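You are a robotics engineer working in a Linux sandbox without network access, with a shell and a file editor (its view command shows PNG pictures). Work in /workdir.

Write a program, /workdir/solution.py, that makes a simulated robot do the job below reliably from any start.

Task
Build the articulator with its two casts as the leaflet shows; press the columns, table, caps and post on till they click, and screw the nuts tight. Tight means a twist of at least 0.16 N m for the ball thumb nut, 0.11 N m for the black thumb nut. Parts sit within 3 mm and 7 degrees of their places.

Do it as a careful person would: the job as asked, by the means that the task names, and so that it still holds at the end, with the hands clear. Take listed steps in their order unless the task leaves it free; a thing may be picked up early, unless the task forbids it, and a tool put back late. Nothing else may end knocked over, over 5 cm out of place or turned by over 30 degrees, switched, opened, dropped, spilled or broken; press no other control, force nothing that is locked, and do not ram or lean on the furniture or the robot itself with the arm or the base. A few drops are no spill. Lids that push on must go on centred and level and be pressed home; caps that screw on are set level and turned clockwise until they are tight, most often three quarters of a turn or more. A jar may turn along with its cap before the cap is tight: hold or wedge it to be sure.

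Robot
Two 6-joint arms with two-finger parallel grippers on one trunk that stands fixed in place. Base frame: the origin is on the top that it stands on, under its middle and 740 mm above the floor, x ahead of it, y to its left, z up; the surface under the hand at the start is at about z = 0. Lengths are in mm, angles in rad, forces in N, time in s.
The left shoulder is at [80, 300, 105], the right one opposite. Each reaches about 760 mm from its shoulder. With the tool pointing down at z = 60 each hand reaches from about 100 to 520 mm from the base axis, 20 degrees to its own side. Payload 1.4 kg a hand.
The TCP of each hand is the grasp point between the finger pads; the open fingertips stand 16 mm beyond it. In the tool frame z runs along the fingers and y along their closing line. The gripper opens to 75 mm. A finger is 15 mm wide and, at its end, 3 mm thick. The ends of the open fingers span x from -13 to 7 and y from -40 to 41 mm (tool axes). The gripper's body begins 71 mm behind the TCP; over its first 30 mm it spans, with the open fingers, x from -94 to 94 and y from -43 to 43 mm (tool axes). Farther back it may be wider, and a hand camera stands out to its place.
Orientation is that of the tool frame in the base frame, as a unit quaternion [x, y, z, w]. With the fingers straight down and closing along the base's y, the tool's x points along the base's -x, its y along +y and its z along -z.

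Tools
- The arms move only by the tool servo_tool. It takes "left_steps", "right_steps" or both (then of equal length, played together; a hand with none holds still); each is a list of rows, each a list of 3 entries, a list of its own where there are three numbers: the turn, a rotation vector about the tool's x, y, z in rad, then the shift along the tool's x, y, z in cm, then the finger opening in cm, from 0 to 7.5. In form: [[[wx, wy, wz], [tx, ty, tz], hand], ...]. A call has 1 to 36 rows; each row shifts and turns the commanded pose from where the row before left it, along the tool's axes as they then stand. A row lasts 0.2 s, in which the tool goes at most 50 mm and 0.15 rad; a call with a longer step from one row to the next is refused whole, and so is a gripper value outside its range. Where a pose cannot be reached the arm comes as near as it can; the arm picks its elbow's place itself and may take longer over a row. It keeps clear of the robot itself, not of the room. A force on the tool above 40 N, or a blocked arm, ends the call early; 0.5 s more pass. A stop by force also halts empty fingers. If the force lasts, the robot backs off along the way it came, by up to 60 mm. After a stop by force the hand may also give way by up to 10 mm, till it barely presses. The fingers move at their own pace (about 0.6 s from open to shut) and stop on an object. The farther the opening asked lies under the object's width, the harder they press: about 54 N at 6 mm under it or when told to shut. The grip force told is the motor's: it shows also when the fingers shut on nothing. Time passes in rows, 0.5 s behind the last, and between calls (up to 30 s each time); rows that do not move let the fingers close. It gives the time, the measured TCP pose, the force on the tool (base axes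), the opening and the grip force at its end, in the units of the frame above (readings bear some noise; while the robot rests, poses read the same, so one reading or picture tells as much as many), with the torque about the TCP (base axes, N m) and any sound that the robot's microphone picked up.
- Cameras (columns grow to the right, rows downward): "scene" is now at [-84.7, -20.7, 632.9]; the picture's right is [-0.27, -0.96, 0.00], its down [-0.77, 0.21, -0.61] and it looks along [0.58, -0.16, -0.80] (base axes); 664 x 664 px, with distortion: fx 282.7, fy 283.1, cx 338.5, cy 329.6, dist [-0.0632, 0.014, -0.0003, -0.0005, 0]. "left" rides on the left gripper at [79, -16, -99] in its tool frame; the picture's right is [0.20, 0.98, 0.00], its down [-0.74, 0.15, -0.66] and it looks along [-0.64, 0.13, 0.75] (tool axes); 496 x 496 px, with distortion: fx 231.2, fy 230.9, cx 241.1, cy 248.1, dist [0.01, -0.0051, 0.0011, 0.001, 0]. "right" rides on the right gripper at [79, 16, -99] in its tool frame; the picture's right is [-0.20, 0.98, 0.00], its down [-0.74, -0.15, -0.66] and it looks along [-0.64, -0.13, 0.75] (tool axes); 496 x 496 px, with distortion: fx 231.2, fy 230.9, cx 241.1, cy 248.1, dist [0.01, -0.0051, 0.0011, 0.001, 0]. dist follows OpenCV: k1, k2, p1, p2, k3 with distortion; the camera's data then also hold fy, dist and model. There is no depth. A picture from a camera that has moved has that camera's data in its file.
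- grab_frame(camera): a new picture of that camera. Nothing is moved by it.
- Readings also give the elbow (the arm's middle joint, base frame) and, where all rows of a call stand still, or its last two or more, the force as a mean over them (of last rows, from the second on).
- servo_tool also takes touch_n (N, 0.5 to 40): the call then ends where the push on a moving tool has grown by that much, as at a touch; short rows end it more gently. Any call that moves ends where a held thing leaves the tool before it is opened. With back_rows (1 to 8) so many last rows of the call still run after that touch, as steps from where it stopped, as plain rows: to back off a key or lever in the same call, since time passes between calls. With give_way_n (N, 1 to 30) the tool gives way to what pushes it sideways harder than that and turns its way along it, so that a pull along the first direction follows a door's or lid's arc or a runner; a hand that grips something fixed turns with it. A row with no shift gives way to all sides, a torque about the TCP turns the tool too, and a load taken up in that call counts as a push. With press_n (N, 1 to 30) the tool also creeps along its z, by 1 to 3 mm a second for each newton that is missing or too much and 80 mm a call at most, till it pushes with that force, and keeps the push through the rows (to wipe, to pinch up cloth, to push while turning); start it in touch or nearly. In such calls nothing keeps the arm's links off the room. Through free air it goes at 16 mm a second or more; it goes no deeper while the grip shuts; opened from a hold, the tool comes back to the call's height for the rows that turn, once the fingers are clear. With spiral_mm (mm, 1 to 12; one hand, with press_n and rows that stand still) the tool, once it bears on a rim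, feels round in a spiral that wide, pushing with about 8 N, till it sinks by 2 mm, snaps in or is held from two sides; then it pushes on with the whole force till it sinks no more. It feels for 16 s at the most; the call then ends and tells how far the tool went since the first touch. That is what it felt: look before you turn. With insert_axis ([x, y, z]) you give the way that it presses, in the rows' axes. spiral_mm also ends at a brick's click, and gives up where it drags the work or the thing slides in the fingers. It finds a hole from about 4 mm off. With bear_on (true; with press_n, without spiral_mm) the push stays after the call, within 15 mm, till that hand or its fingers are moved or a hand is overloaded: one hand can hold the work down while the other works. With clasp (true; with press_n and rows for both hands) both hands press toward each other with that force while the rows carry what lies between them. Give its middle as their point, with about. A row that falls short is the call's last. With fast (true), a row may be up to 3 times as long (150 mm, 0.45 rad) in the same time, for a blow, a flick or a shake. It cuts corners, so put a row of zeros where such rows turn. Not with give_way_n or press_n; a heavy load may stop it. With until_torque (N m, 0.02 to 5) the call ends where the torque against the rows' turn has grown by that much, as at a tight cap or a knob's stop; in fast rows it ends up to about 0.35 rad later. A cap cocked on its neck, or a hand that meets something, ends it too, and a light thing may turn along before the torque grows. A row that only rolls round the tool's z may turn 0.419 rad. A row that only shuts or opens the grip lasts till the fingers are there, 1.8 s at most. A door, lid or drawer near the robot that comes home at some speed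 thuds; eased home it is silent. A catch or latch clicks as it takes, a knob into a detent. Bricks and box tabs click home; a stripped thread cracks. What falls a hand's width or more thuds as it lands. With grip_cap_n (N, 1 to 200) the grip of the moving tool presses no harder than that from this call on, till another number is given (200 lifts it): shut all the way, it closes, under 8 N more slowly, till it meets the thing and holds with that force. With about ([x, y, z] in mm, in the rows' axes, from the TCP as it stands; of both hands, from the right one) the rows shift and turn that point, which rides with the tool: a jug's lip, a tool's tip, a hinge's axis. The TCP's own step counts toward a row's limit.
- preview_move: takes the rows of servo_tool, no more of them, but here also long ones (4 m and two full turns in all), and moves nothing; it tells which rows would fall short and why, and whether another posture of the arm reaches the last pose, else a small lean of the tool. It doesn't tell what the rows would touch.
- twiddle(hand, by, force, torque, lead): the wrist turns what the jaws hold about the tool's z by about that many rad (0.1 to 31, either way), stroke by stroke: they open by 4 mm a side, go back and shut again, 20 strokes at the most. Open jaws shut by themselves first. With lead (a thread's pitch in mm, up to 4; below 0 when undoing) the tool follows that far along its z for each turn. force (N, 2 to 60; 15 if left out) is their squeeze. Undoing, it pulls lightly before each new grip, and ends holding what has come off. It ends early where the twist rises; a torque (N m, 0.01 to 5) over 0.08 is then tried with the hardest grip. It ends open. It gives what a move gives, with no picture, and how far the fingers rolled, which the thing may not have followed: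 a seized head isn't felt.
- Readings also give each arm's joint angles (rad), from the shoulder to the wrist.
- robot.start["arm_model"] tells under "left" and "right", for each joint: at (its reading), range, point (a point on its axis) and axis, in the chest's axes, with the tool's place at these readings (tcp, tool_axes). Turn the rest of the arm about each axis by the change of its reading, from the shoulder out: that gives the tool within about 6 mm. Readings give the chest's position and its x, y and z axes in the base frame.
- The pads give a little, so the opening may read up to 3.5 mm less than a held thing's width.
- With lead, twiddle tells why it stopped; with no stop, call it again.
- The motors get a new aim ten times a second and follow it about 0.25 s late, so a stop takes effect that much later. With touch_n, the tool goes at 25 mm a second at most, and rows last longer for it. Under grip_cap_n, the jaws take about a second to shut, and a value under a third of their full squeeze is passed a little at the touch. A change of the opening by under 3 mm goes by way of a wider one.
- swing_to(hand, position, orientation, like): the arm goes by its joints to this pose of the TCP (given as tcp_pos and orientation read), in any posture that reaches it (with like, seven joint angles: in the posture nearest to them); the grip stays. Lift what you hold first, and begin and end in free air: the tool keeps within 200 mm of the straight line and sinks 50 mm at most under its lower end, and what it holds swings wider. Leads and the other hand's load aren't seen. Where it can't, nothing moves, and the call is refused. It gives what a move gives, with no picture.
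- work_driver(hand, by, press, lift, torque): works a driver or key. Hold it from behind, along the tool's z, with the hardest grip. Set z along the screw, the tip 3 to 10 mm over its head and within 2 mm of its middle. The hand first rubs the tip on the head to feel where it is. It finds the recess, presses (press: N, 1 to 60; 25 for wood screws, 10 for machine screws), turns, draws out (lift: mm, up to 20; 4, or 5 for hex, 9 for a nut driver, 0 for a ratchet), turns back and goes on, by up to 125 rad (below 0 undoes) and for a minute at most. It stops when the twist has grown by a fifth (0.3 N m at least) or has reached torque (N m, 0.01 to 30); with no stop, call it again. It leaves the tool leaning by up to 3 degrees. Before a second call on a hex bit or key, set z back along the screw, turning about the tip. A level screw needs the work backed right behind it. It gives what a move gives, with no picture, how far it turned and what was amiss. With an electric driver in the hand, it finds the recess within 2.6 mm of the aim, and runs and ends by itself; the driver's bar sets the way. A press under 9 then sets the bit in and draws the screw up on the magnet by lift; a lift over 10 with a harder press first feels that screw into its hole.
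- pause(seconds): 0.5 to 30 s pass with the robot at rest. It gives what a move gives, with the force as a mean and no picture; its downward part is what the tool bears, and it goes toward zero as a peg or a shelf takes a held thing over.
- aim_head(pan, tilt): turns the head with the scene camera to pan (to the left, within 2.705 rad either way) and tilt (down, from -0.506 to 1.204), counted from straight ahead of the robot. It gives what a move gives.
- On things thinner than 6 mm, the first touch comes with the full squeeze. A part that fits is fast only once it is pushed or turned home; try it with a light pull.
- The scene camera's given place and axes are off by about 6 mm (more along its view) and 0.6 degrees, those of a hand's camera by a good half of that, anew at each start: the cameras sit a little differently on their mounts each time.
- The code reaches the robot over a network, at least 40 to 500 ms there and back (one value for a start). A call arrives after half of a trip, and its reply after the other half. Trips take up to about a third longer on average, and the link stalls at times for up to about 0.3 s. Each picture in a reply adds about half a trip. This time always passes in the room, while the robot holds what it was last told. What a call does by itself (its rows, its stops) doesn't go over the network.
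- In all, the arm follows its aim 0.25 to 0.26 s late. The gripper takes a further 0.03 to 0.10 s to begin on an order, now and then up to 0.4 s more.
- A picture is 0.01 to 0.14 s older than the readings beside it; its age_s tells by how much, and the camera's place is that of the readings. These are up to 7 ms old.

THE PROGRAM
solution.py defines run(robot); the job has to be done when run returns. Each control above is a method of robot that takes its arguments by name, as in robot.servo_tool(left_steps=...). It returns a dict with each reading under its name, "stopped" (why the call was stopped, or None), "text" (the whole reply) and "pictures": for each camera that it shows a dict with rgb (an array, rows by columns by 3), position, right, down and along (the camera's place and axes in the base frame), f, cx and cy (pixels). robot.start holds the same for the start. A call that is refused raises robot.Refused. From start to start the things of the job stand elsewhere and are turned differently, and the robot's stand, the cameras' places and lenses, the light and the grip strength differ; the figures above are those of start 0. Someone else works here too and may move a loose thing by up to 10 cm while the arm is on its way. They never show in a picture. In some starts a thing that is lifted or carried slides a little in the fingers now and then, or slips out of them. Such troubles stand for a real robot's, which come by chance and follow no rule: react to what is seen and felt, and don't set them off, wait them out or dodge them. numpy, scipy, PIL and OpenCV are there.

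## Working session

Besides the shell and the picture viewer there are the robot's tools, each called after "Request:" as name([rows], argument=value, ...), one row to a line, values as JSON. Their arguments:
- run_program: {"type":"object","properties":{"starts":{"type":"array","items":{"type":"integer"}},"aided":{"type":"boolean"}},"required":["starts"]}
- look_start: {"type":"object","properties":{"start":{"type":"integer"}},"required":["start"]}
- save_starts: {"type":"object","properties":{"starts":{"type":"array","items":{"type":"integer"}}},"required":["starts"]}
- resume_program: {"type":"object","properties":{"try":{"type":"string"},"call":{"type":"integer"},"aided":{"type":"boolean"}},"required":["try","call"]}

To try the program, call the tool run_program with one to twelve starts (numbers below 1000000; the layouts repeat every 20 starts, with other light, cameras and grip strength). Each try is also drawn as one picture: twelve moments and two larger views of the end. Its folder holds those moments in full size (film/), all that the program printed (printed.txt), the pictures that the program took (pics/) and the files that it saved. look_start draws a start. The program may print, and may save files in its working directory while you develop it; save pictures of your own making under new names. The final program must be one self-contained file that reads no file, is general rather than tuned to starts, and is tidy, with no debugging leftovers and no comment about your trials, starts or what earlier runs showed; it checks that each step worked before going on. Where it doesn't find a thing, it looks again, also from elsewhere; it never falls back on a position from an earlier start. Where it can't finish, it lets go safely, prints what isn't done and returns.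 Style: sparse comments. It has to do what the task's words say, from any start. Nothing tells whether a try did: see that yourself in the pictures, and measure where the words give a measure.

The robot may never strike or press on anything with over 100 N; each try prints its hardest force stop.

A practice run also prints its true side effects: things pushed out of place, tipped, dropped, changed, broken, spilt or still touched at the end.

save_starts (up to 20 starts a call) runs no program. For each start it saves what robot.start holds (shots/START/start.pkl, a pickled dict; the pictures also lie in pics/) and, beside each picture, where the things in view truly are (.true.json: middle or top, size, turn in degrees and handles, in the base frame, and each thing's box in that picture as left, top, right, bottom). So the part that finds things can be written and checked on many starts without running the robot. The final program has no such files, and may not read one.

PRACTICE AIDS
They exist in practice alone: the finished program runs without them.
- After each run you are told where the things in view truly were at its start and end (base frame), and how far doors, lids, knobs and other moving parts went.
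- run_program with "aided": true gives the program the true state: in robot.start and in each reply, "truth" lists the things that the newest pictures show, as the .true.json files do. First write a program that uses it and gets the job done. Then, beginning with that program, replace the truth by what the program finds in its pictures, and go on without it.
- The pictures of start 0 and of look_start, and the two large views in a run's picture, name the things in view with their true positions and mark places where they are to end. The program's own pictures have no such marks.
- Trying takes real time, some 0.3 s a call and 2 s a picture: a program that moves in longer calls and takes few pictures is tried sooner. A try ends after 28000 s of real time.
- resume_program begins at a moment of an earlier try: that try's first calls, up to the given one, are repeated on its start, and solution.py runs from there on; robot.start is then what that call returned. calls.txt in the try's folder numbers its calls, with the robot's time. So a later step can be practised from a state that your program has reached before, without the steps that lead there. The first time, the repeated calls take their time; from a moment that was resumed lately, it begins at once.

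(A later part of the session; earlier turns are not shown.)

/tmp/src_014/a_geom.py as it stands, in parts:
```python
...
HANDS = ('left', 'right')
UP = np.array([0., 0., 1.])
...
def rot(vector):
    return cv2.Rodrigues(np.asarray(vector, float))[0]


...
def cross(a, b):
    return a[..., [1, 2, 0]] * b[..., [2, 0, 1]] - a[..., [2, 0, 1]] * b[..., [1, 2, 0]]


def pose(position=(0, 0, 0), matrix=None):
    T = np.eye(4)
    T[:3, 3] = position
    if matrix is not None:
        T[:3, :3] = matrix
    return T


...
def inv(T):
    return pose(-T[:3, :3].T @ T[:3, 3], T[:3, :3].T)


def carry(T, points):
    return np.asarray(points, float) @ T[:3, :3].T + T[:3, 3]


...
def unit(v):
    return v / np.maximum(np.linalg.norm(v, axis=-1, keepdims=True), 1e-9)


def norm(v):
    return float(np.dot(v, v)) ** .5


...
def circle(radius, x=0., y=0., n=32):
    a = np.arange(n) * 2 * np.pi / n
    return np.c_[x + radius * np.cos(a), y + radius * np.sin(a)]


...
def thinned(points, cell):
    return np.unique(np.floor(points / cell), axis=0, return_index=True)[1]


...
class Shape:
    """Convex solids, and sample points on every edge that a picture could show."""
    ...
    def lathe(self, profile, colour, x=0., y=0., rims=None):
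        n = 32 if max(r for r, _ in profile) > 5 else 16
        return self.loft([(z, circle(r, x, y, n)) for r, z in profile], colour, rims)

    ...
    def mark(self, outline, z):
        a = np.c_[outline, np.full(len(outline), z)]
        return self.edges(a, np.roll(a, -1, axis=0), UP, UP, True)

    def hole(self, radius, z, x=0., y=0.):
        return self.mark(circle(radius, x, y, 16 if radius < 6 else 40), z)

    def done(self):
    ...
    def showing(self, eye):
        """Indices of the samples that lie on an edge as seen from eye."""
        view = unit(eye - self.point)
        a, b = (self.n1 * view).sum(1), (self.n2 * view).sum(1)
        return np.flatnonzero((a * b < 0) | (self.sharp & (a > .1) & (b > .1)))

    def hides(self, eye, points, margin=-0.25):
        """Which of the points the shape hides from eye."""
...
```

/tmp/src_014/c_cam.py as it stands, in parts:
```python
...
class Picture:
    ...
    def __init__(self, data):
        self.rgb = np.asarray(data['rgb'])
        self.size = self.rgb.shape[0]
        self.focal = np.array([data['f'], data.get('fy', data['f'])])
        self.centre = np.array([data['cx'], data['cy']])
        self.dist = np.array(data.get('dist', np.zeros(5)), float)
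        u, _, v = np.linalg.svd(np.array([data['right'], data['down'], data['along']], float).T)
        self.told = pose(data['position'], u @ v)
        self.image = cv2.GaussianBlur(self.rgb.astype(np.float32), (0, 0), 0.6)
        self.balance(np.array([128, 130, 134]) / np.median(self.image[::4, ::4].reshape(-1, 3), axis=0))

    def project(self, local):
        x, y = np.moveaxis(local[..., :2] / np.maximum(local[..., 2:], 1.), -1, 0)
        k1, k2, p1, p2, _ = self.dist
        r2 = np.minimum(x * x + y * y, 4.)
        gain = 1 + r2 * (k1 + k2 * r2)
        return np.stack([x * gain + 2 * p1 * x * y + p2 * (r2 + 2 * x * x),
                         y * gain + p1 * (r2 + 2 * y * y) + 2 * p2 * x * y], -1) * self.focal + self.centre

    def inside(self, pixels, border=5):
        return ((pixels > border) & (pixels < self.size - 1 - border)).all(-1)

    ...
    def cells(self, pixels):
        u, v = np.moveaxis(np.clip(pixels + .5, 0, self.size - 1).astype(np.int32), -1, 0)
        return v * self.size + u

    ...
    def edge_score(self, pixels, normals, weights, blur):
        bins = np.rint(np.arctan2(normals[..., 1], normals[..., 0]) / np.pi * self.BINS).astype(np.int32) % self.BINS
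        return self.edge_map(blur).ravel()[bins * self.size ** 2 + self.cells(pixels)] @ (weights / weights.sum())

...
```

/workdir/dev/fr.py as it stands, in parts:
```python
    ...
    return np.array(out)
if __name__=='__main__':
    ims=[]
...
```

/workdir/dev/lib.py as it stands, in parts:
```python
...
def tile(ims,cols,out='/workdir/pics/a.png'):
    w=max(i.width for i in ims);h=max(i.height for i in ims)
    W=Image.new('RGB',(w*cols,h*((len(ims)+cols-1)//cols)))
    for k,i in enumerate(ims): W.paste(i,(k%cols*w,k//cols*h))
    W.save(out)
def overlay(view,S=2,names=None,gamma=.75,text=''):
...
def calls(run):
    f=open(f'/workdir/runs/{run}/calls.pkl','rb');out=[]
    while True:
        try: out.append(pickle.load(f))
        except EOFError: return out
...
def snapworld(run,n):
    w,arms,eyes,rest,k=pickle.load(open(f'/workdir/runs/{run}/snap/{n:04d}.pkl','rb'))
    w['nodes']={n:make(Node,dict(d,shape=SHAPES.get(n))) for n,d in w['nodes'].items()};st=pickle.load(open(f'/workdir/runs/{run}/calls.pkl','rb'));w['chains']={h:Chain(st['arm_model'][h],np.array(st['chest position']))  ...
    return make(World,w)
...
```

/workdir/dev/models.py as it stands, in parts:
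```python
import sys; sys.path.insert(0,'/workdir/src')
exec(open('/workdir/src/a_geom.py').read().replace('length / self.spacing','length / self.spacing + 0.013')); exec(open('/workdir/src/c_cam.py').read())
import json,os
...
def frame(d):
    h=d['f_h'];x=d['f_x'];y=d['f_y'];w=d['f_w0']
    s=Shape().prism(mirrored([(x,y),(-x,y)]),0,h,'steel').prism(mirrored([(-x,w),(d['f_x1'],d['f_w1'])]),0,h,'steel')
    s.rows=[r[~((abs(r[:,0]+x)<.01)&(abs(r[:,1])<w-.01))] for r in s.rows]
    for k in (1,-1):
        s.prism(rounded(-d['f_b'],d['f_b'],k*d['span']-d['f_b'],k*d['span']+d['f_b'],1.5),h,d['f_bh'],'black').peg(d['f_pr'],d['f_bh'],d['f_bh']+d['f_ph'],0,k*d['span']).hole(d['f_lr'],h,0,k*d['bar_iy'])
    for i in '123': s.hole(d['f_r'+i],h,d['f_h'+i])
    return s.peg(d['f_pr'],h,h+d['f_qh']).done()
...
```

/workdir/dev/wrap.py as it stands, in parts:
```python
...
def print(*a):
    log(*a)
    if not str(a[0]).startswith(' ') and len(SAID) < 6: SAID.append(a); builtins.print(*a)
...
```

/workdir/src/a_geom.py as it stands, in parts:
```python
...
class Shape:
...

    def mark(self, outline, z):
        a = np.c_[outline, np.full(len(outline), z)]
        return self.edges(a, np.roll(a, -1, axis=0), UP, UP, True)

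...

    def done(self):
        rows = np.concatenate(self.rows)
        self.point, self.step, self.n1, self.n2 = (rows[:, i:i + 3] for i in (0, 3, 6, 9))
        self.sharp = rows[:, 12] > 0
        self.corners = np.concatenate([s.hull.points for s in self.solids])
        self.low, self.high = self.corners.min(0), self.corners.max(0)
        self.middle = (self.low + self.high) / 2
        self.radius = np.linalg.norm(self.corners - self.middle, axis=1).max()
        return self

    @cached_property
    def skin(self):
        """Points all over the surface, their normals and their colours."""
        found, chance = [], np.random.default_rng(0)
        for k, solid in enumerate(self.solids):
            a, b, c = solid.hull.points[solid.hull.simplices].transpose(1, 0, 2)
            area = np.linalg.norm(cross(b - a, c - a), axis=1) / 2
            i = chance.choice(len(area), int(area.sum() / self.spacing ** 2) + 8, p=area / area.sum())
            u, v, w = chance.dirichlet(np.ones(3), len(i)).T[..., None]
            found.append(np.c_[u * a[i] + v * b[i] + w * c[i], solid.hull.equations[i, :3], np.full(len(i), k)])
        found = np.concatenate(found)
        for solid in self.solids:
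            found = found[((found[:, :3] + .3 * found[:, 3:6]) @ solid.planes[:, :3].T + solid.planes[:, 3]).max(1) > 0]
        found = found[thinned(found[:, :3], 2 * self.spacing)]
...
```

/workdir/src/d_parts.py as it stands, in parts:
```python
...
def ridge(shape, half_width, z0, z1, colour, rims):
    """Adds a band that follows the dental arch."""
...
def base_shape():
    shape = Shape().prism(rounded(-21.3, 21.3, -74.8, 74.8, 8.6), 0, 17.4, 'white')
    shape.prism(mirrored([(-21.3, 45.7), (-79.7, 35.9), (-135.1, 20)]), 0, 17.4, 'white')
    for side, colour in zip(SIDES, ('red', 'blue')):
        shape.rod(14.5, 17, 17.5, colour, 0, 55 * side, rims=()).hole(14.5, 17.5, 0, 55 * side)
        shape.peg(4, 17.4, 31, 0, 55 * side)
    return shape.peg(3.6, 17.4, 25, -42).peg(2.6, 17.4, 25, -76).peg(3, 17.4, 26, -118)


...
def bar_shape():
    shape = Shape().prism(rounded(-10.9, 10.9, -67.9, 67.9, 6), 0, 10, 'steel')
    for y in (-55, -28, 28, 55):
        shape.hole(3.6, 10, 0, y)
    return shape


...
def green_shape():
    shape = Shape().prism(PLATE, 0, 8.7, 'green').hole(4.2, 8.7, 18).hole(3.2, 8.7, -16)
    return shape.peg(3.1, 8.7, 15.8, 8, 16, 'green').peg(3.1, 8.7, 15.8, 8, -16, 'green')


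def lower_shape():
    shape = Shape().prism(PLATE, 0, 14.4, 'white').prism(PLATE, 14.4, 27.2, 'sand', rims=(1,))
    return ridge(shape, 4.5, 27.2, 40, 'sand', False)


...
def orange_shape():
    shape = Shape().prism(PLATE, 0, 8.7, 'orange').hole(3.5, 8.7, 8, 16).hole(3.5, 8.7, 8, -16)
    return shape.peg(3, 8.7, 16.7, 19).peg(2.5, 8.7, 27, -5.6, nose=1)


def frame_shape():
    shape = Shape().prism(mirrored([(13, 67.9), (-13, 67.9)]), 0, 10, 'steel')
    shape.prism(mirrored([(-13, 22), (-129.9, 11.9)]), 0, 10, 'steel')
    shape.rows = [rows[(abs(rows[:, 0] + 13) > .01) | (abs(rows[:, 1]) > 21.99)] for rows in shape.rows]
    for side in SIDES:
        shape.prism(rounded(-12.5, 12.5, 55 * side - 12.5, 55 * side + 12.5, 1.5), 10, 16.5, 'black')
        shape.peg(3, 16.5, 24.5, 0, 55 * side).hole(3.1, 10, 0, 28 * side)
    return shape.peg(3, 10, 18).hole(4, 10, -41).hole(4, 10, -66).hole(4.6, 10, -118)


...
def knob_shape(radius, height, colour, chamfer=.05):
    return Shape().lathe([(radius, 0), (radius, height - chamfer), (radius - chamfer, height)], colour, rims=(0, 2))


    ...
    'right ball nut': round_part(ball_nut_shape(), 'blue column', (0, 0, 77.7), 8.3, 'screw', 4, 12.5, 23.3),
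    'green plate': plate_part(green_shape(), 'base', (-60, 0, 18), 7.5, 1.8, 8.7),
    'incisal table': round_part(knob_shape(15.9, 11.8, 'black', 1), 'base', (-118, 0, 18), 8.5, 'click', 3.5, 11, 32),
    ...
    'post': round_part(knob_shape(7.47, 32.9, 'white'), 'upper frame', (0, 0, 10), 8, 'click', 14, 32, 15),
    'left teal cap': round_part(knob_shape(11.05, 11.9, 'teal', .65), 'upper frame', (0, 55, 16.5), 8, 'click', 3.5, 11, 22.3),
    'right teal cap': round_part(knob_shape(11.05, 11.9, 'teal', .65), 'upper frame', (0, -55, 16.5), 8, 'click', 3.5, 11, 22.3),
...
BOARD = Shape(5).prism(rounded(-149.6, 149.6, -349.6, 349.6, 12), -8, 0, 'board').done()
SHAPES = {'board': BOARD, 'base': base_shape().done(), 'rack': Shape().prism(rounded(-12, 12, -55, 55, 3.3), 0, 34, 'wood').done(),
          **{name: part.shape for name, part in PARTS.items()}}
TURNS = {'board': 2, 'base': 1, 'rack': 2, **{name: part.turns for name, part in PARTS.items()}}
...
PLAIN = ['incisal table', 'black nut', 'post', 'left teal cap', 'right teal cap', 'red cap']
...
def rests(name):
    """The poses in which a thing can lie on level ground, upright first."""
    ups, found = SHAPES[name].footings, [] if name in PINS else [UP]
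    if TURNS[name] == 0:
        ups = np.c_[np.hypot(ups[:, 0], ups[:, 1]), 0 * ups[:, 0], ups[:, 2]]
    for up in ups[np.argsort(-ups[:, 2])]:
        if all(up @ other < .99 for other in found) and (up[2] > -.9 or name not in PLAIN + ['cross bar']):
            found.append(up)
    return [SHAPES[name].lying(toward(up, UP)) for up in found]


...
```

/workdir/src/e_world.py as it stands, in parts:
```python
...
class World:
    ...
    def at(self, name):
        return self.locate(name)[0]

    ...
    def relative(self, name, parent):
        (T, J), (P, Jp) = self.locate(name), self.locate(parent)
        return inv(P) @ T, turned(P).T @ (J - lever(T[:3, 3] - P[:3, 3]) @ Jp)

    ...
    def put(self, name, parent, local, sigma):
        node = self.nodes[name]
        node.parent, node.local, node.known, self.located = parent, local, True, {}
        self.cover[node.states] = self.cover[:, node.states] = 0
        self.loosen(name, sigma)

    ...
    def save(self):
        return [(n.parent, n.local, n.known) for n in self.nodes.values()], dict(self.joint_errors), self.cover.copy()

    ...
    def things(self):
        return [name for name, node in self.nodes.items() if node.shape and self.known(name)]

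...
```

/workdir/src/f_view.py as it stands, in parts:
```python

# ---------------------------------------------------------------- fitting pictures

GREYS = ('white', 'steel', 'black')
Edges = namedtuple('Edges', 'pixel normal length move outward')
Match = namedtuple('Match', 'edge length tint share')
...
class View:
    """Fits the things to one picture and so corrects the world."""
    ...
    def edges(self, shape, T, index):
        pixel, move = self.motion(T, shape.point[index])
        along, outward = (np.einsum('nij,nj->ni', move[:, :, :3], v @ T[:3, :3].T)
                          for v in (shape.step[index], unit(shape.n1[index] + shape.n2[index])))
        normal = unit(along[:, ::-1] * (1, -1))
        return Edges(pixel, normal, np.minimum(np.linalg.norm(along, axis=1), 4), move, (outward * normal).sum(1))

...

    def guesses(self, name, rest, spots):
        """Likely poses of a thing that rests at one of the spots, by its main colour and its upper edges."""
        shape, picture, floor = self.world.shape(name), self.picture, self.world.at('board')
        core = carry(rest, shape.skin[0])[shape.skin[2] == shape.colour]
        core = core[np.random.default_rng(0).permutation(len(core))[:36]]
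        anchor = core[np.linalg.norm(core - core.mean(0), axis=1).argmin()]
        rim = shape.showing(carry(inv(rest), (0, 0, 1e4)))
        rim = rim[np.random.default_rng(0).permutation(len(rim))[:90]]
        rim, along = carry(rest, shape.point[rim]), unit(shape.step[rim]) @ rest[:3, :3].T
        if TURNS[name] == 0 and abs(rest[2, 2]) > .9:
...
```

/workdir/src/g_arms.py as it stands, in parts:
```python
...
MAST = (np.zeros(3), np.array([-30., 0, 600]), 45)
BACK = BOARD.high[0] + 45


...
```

View /workdir/pics/a.png

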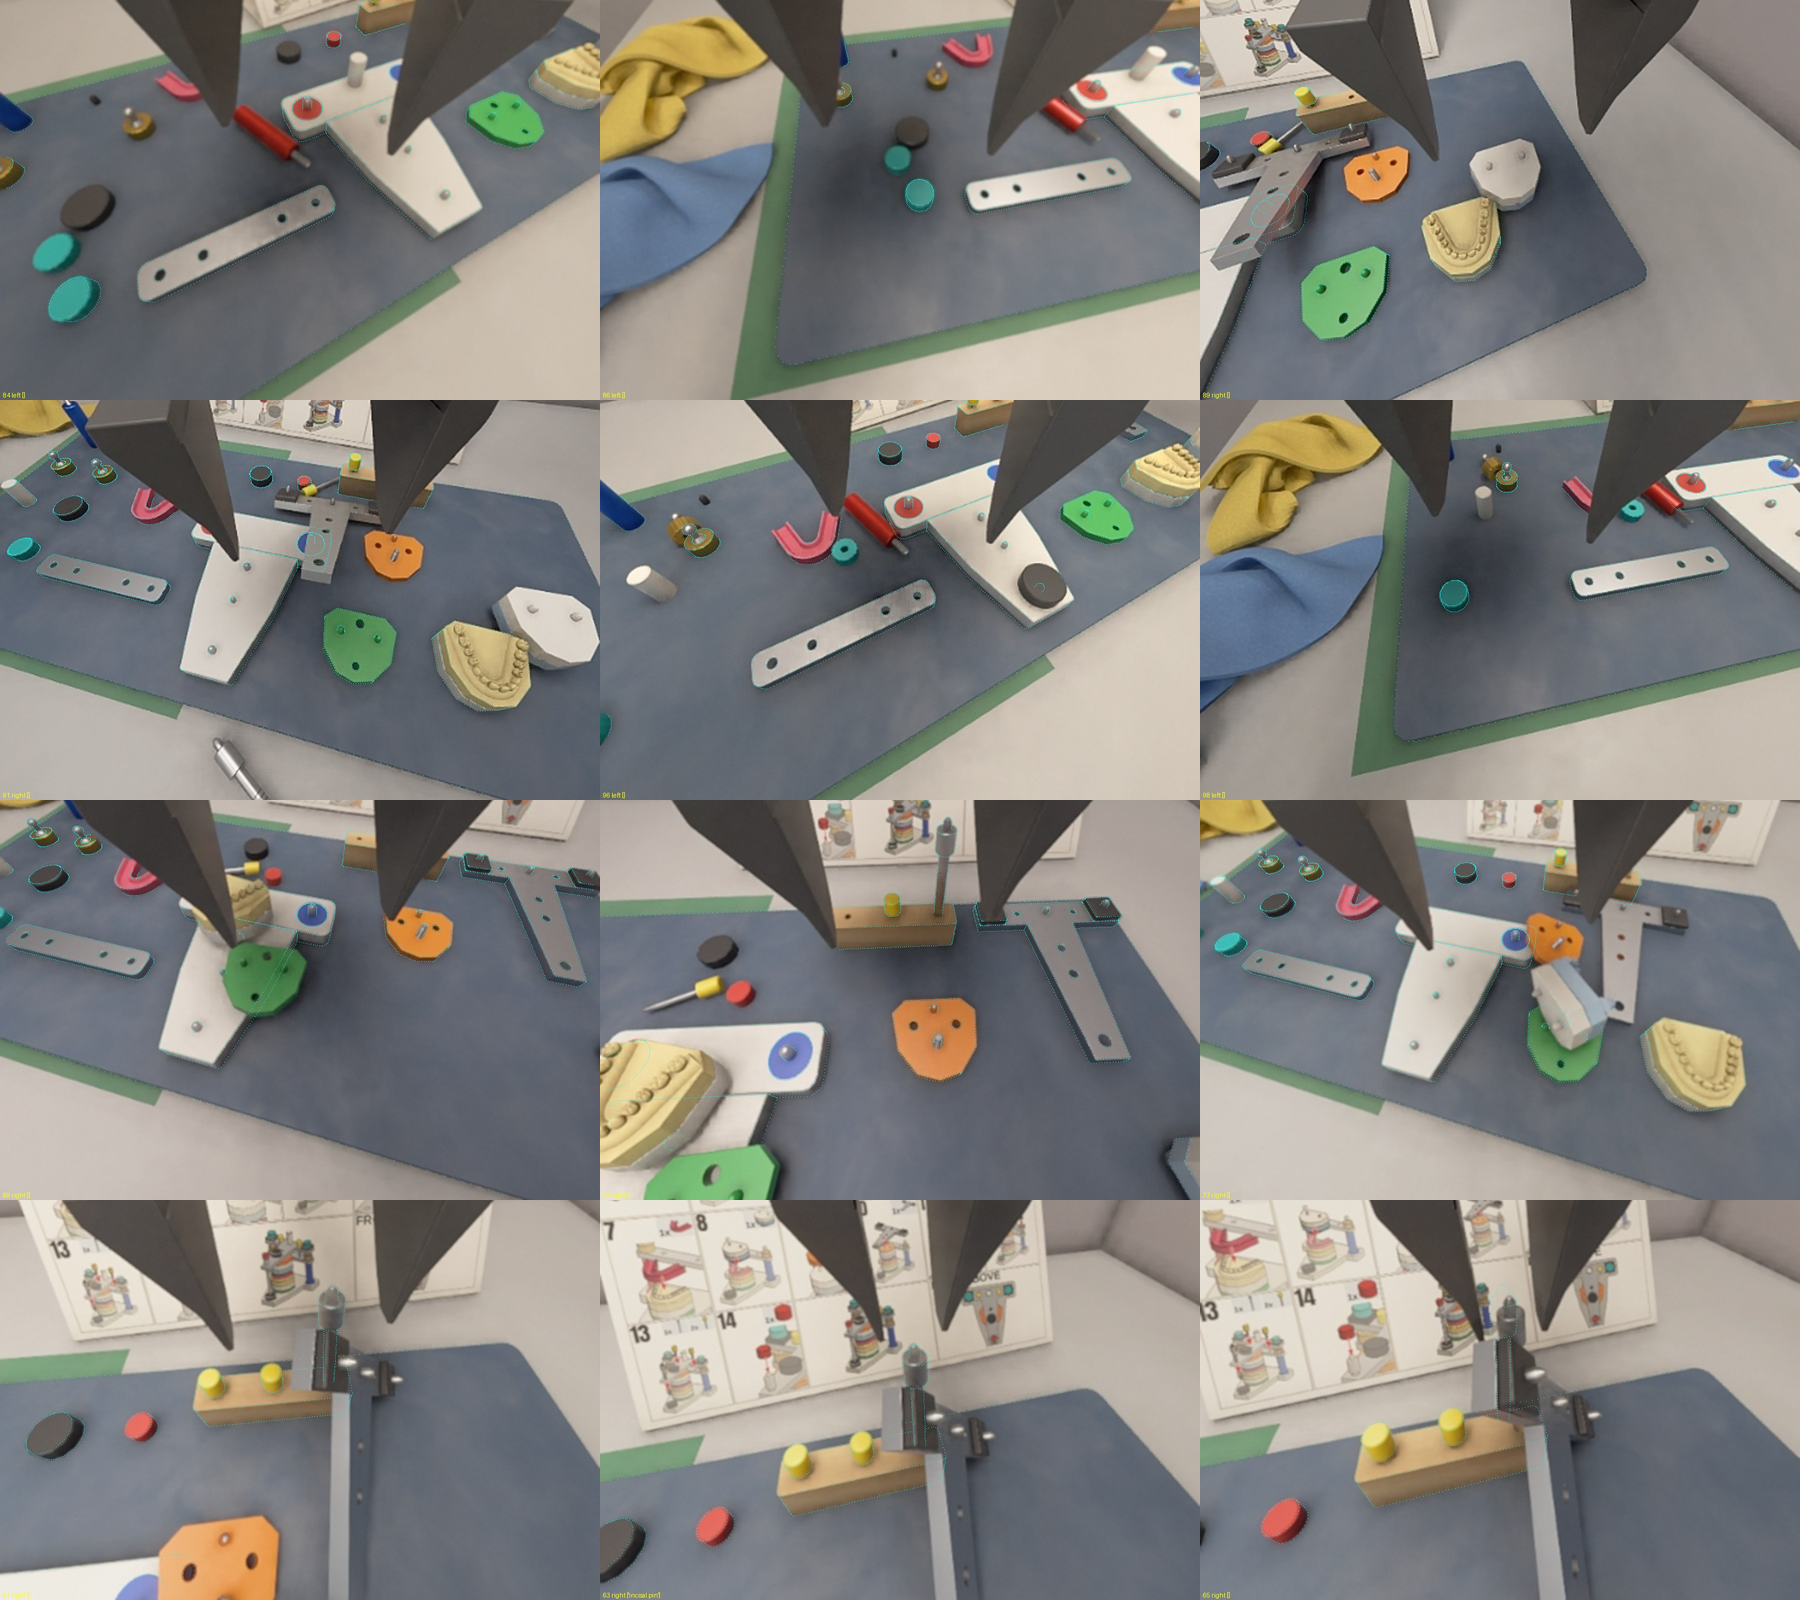

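```bash
cd /workdir; python3 - <<'EOF'
from PIL import Image
im=Image.open('runs/015_start12/ov/0096.jpg');a=im.crop((330,480,530,620)).resize((800,560),Image.LANCZOS)
im=Image.open('runs/015_start12/ov/0098.jpg');b=im.crop((620,440,820,580)).resize((800,560),Image.LANCZOS)
W=Image.new('RGB',(1600,560));W.paste(a,(0,0));W.paste(b,(800,0));W.save('pics/a.png')
EOF
python3 - <<'EOF'
exec(open('/workdir/dev/lib.py').read())
for s in (8,11,12,17,19):
    C=calls(f'015_start{s}');T={}
    for c in C[-20:]:
        for t in (c[2] or {}).get('truth',[]):
            if t.get('tilt',0)>2: T[t['name']]=(t['centre'],t['tilt'],t['yaw'])
    print(s,T)
print(sorted({t['name'] for c in C[1:] for t in c[2].get('truth',[])}))
EOF
```

```text
8 {'red column': ([299.0, 9.0, 18.0], 90, -65.0)}
11 {'upper frame': ([320.0, -154.0, 49.0], 25, -88.0), 'yellow lock pin': ([407.0, -134.0, 15.0], 90, 45.0), 'incisal pin': ([112.0, -163.0, 6.0], 88, -26.0)}
12 {'incisal pin': ([417.0, -251.0, 73.0], 3, -73.0), 'red column': ([309.0, 4.0, 17.0], 90, -72.0), 'ball thumb nut': ([386.0, 171.0, 20.0], 86, -79.0)}
17 {'yellow lower cast': ([284.0, -72.0, 51.0], 8, -102.0), 'yellow lock pin': ([359.0, -38.0, 15.0], 90, 35.0)}
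19 {'blue upper cast': ([247.0, -198.0, 44.0], 90, -142.0), 'orange mounting plate': ([316.0, -182.0, 32.0], 21, -88.0), 'upper frame': ([351.0, -260.0, 51.0], 67, -60.0), 'incisal pin': ([417.0, -248.0, 73.0], 4, -15.0), 'yellow lock pin': ([415.0, -210.0, 37.0], 3, -90.0)}
['ball thumb nut', 'black thumb nut', 'blue column', 'blue upper cast', 'cross bar', 'green mounting plate', 'incisal pin', 'incisal table', 'orange mounting plate', 'pink wax bite', 'red column', 'teal condyle cap', 'upper frame', 'yellow lock pin', 'yellow lower cast']
```

View /workdir/pics/a.png

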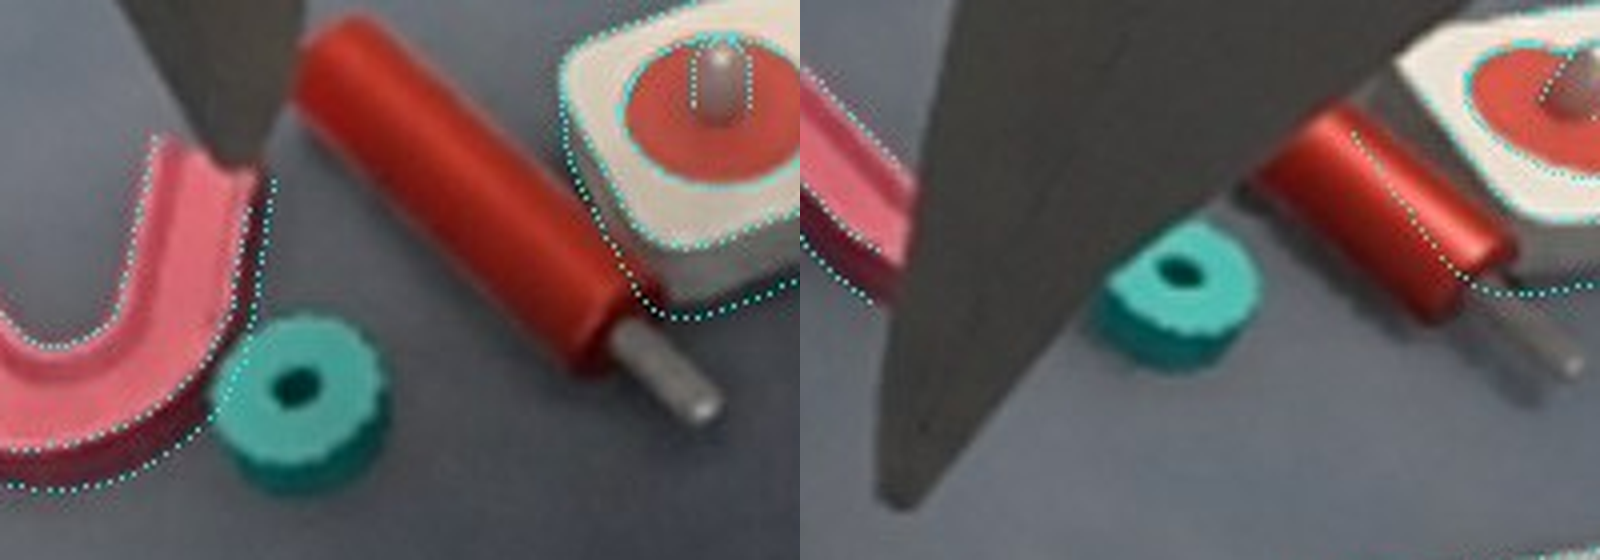

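```bash
cd /workdir; mv src/j_job.py src/k_job.py; mv src/i_eyes.py src/j_eyes.py; mv src/h_plan.py src/i_plan.py; mv src/g_arms.py src/h_arms.py
cat > /tmp/ed.py <<'EOF'
def sub(f,a,b):
    f='/workdir/src/'+f if '/' not in f else f
    s=open(f).read();assert s.count(a)==1,(f,s.count(a),a);open(f,'w').write(s.replace(a,b))
def cut(f,a,b,new=''):
    """replace from a up to (not including) b"""
    f='/workdir/src/'+f if '/' not in f else f
    s=open(f).read();i=s.index(a);j=len(s) if b is None else s.index(b,i);open(f,'w').write(s[:i]+new+s[j:])
EOF
cp /tmp/ed.py dev/ed.py
python3 - <<'EOF'
exec(open('/workdir/dev/ed.py').read())
cut('a_geom.py','    def mark(self, outline, z):','    def done(self):','''    def hole(self, radius, heights, x=0., y=0.):
        """Circles on upper faces, or at z = 0 on the underside."""
        for z in heights:
            rim = circle(radius, x, y, 16 if radius < 6 else 40)
            rim, normal = np.c_[rim, np.full(len(rim), z)], UP if z else -UP
            self.edges(rim, np.roll(rim, -1, axis=0), normal, normal, True)
        return self

''')
f='d_parts.py'
sub(f,".hole(14.5, 17.5, 0, 55 * side)",".hole(14.5, [17.5], 0, 55 * side)")
sub(f,"shape.hole(3.6, 10, 0, y)","shape.hole(3.6, [10], 0, y)")
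sub(f,".hole(4.2, 8.7, 18).hole(3.2, 8.7, -16)",".hole(4.2, [0, 8.7], 18).hole(3.2, [0, 8.7], -16)")
sub(f,".hole(3.5, 8.7, 8, 16).hole(3.5, 8.7, 8, -16)",".hole(3.5, [0, 8.7], 8, 16).hole(3.5, [0, 8.7], 8, -16)")
sub(f,".hole(3.1, 10, 0, 28 * side)",".hole(3.1, [0, 10], 0, 28 * side)")
sub(f,".hole(4, 10, -41).hole(4, 10, -66).hole(4.6, 10, -118)",".hole(4, [0, 10], -41).hole(4, [0, 10], -66).hole(4.6, [0, 10], -118)")
sub(f,"""'sand', rims=(1,))
    return ridge(shape, 4.5, 27.2, 40""","""'sand', rims=(1,))
    return ridge(shape.hole(3.5, [0], 8, 16).hole(3.5, [0], 8, -16), 4.5, 27.2, 40""")
sub(f,"    return Shape().lathe([(radius, 0), (radius, height - chamfer), (radius - chamfer, height)], colour, rims=(0, 2))",
"    return Shape().lathe([(radius, 0), (radius, height - chamfer), (radius - chamfer, height)], colour, rims=(0, 2)).hole(3.3, [0])")
sub(f,"(up[2] > -.9 or name not in PLAIN + ['cross bar'])","(up[2] > -.9 or name != 'cross bar')")
cut('f_view.py','\n    def guesses(self',None)
sub('f_view.py',"GREYS = ('white', 'steel', 'black')\n","")
open('src/g_hunt.py','w').write('''

# ---------------------------------------------------------------- finding missing things

GREYS = ('white', 'steel', 'black')
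BACK = BOARD.high[0] + 45
WAYS = np.array([rot(UP * 2.4 * k) @ (np.sqrt(1 - z * z), 0, z) for k, z in enumerate(np.linspace(-.99, .99, 96))])
Finding = namedtuple('Finding', 'merit name match world')


def draw(weights, count):
    """So many indices, spread evenly over the weights."""
    return np.searchsorted(np.cumsum(weights), (np.arange(count) + .5) / count * weights.sum())


def ground(points):
    """The height of the board or of the table at these places in the board's frame."""
    return BOARD.low[2] * (abs(points[..., :2]) > BOARD.high[:2]).any(-1)


@lru_cache(None)
def aspect(shape, way):
    """What shows of a shape from one of WAYS: 48 short edges and 32 skin points about its middle, their colours, its size."""
    eye = shape.middle + 220 * WAYS[way]
    edge = shape.showing(eye)
    length = np.linalg.norm(cross(shape.step[edge], WAYS[way]), axis=1) * ~shape.hides(eye, shape.point[edge])
    facing = np.maximum(shape.skin[1] @ WAYS[way], 0) * ~shape.hides(eye, shape.skin[0])
    edge, skin = edge[draw(length, 48)], draw(facing, 32)
    points = np.r_[shape.point[edge], shape.point[edge] + unit(shape.step[edge]), shape.skin[0][skin]] - shape.middle
    return points.astype(np.float32), np.searchsorted(shape.colours, shape.skin[2][skin]), facing.sum()


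class Hunt:
    """Looks all over one picture for a thing, in what the known things leave unexplained. Works in the board's frame."""
    CELL = 4

    def __init__(self, view, name, chance):
        world, picture, self.shape = view.world, view.picture, SHAPES[name]
        self.view, self.world, self.name, self.chance = view, world, name, chance
        self.camera = world.relative(view.camera, 'board')[0]
        self.eye, cells = self.camera[:3, 3], np.arange(self.CELL / 2, picture.size, self.CELL)
        rays = cv2.undistortPoints((np.array(list(product(cells, cells)))[:, None, ::-1] - picture.centre) / picture.focal, np.eye(3), picture.dist)
        rays = np.insert(rays[:, 0], 2, 1, axis=1) @ self.camera[:3, :3].T
        self.rays = rays / np.maximum(-rays[:, 2:], .05)
        floor = self.eye + self.rays * self.eye[2]
        self.tops, bare = ground(floor), np.ones(len(floor))
        explained = np.where(self.spread_out(self.tops < 0), picture.tint('white'), picture.tint('board'))
        for other in world.things()[1:] + list(HANDS):
            shape, T = world.shape(other), world.relative(other, 'board')[0]
            covered = shape.hides(carry(inv(T), self.eye), carry(inv(T), floor), 1.5)
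            bare[covered] = np.minimum(bare[covered], .25 * (other not in HANDS))
            where = np.flatnonzero(self.spread_out(covered))
            for colour in () if other in HANDS else shape.colours:
                explained[where] = np.maximum(explained[where], picture.tint(colour)[where])
            self.tops[covered] = np.maximum(self.tops[covered], np.median(carry(T, shape.skin[0][shape.skin[1][:, 2] > .5])[:, 2]))
        tints, bare = np.array([picture.tint(colour) for colour in self.shape.colours]), self.spread_out(bare)
        self.evidence = (tints * (1 - explained) * (bare > 0) - (1 - tints) * bare).astype(np.float32)

    def spread_out(self, coarse):
        size = self.view.picture.size
        return cv2.resize(coarse.reshape(size // self.CELL, -1).astype(np.float32), (size, size), interpolation=cv2.INTER_NEAREST).ravel()

    def aspects(self, R, middle):
        ways, which = np.unique((((self.eye - middle)[:, None] @ R)[:, 0] @ WAYS.T).argmax(1), return_inverse=True)
        return [np.array(column)[which] for column in zip(*[aspect(self.shape, way) for way in ways])]

    def appraise(self, R, middle, blur):
        """A quick score for many poses, given as axes and middles."""
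        picture, back = self.view.picture, inv(self.camera)
        points, colours, size = self.aspects(R, middle)
        pixels = picture.project(points @ (back[:3, :3] @ R).transpose(0, 2, 1).astype(np.float32) + carry(back, middle)[:, None].astype(np.float32))
        edge = picture.edge_score(pixels[:, :48], (pixels[:, 48:96] - pixels[:, :48])[..., ::-1] * (1, -1), np.ones(48), blur)
        tint = self.evidence[colours, picture.cells(pixels[:, 96:])].mean(1)
        return (edge + .6 * tint) * size ** .15 * picture.inside(pixels, 0).mean(1)

    def scatter(self, count, poses, free):
        """Random poses that cover a pixel of the thing's main colour."""
        shape, chance, size = self.shape, self.chance, self.view.picture.size
        main = self.evidence[np.searchsorted(shape.colours, shape.colour)].reshape(size, size)
        weight = np.maximum(cv2.resize(main, (size // self.CELL,) * 2, interpolation=cv2.INTER_AREA).ravel() + .15, 0) ** 3
        floor = self.eye + self.rays * (self.eye[2] - self.tops[:, None])
        hint = self.world.nodes[self.name]
        if hint.parent:
            weight *= .05 + np.exp(-np.square(floor - carry(hint.local, shape.middle))[:, :2].sum(1) / 130 ** 2)
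        ahead = floor[:, 0] * np.sign(self.world.at('board')[0, 0])
        i = draw(weight * (ahead < BACK + 30) * (abs(floor[:, :2]) < BOARD.high[:2] + 150).all(1) + 1e-9, count)
        R = Rotation.from_rotvec(chance.uniform(0, 2 * np.pi, (count, 1)) * UP).as_matrix() @ np.array(poses)[chance.integers(len(poses), size=count), :3, :3]
        R = Rotation.from_rotvec(chance.normal(size=(count, 3)) * chance.choice((.1, .3, .8), (count, 1)) * free).as_matrix() @ R
        points, colours, _ = self.aspects(R, floor[i])
        pick = ((np.array(shape.colours)[colours] == shape.colour) + chance.random(colours.shape)).argmax(1)
        arm = (R @ points[np.arange(count), 96 + pick, :, None])[..., 0]
        lift = np.where(free & (chance.random(count) < .6), self.tops[i], ground(floor[i]))
        height = lift + arm[:, 2] - (R[:, 2] @ (shape.outermost - shape.middle).T).min(1)
        return R, self.eye + self.rays[i] * (self.eye[2] - height[:, None]) - arm

    def guesses(self, poses, free):
        """The likeliest poses, found by many climbers. Unless free, they keep lying on the ground."""
        shape, chance, effort = self.shape, self.chance, 1 + 3 * free + (len(poses) > 1)
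        starts = [self.scatter(4000, poses, free) for _ in range(effort)]
        R, middle, score = (np.concatenate(c) for c in zip(*[(*start, self.appraise(*start, 6)) for start in starts]))
        sigma = np.r_[5, 5, .05 * free, np.array([free, free, 1]) * min(7 / shape.radius, .3)]

        def best(count, cell):
            order = np.argsort(-score)
            axes = R[order][:, :, 2:] if TURNS[self.name] == 0 else abs(R[order]) if TURNS[self.name] == 2 else R[order]
            return order[np.sort(thinned(np.c_[middle[order], shape.radius * axes.reshape(len(R), -1)], cell))[:count]]

        for blur, count, reach in [(6, 60, 1), (6, 40, .7), (3, 25, .45), (3, 12, .3), (1.5, 6, .15)]:
            for _ in range(1 + free):
                keep, tries = best(count * effort, 12), 900 // count
                step = (chance.normal(size=(len(keep), tries, 6)) * sigma * reach * (np.arange(tries) > 0)[:, None]).reshape(-1, 6)
                R, middle = np.repeat(R[keep], tries, axis=0), np.repeat(middle[keep], tries, axis=0)
                R, middle = Rotation.from_rotvec(step[:, 3:]).as_matrix() @ R, middle + step[:, :3] * (1, 1, 0) + step[:, 2:3] * (middle - self.eye)
                score = self.appraise(R, middle, blur)
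                keep = score.reshape(-1, tries).argmax(1) + np.arange(len(keep)) * tries
                R, middle, score = R[keep], middle[keep], score[keep]
        return [pose(middle[k] - R[k] @ shape.middle, R[k]) for k in best(2 + effort, 20) if score[k] > .7 * score.max()]
''')
sub('h_arms.py',"BACK = BOARD.high[0] + 45\n","")
sub('a_geom.py','''    @cached_property
    def cloud(self):''','''    @cached_property
    def outermost(self):
        return self.corners[ConvexHull(self.corners).vertices]

    @cached_property
    def cloud(self):''')
sub('a_geom.py','''        self.middle = (self.low + self.high) / 2
''','''        self.middle, self.colours = (self.low + self.high) / 2, sorted({s.colour for s in self.solids})
''')
sub('c_cam.py','''        self.focal = np.array([data['f'], data.get('fy', data['f'])])
        self.centre = np.array([data['cx'], data['cy']])
        self.dist = np.array(data.get('dist', np.zeros(5)), float)''','''        self.focal = np.array([data['f'], data.get('fy', data['f'])], np.float32)
        self.centre = np.array([data['cx'], data['cy']], np.float32)
        self.dist = np.array(data.get('dist', np.zeros(5)), np.float32)''')
EOF
cat > dev/u2.py <<'EOF'
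exec(open('/workdir/dev/lib.py').read())
def viewat(run,n):
    """the view of the picture taken at call n (a snapshot with that number must exist)"""
    C=CALLS.setdefault(run,None) or CALLS.__setitem__(run,calls(run)) or CALLS[run]
    w=snapworld(run,n);cam=C[n][1]['camera'];v=View(w,cam,C[n][2]['pictures'][cam]);return w,v,C[n][2].get('truth')
CALLS={}
def crop(v,name,size=300,text=''):
    w=v.world;im=overlay(v,3,[name]);c=v.pixels(carry(w.at(name),SHAPES[name].middle))*3
    r=max(90,3*1.25*SHAPES[name].radius*v.picture.focal[0]/norm(carry(w.relative(name,v.camera)[0],SHAPES[name].middle)))
    if v.hand: c=im.width-c
    im=im.crop((int(c[0]-r),int(c[1]-r),int(c[0]+r),int(c[1]+r))).resize((size,size),Image.LANCZOS);ImageDraw.Draw(im).text((2,2),text,fill=(255,255,0));return im
if __name__=='__main__':
    ims=[]
    for run,n,name in [('015_start12',96,'red column'),('015_start12',96,'left teal cap'),('015_start11',91,'upper frame'),('015_start19',73,'upper cast'),('015_start17',89,'green plate')]:
        w,v,truth=viewat(run,n);t=time.process_time();h=Hunt(v,name,np.random.default_rng(0));t1=time.process_time()
        for free in (False,True):
            G=h.guesses(rests(name),free);t2=time.process_time();print(name,free,len(G),round(t1-t,2),round(t2-t1,2));t1=t2
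            for T in (G+G+G)[:3]:
                w.put(name,'board',T,np.zeros(6));ims.append(crop(v,name,text=f'{name} {free}'))
    tile(ims,6)
EOF
python3 dev/u2.py
```

```text
red column False 1 0.53 0.61
red column True 3 1.13 1.39
left teal cap False 4 0.2 0.65
left teal cap True 7 0.84 0.95
upper frame False 4 0.27 0.76
upper frame True 7 1.03 1.27
upper cast False 4 0.15 0.78
upper cast True 7 0.94 1.25
green plate False 4 0.15 0.57
green plate True 7 0.71 1.17
```

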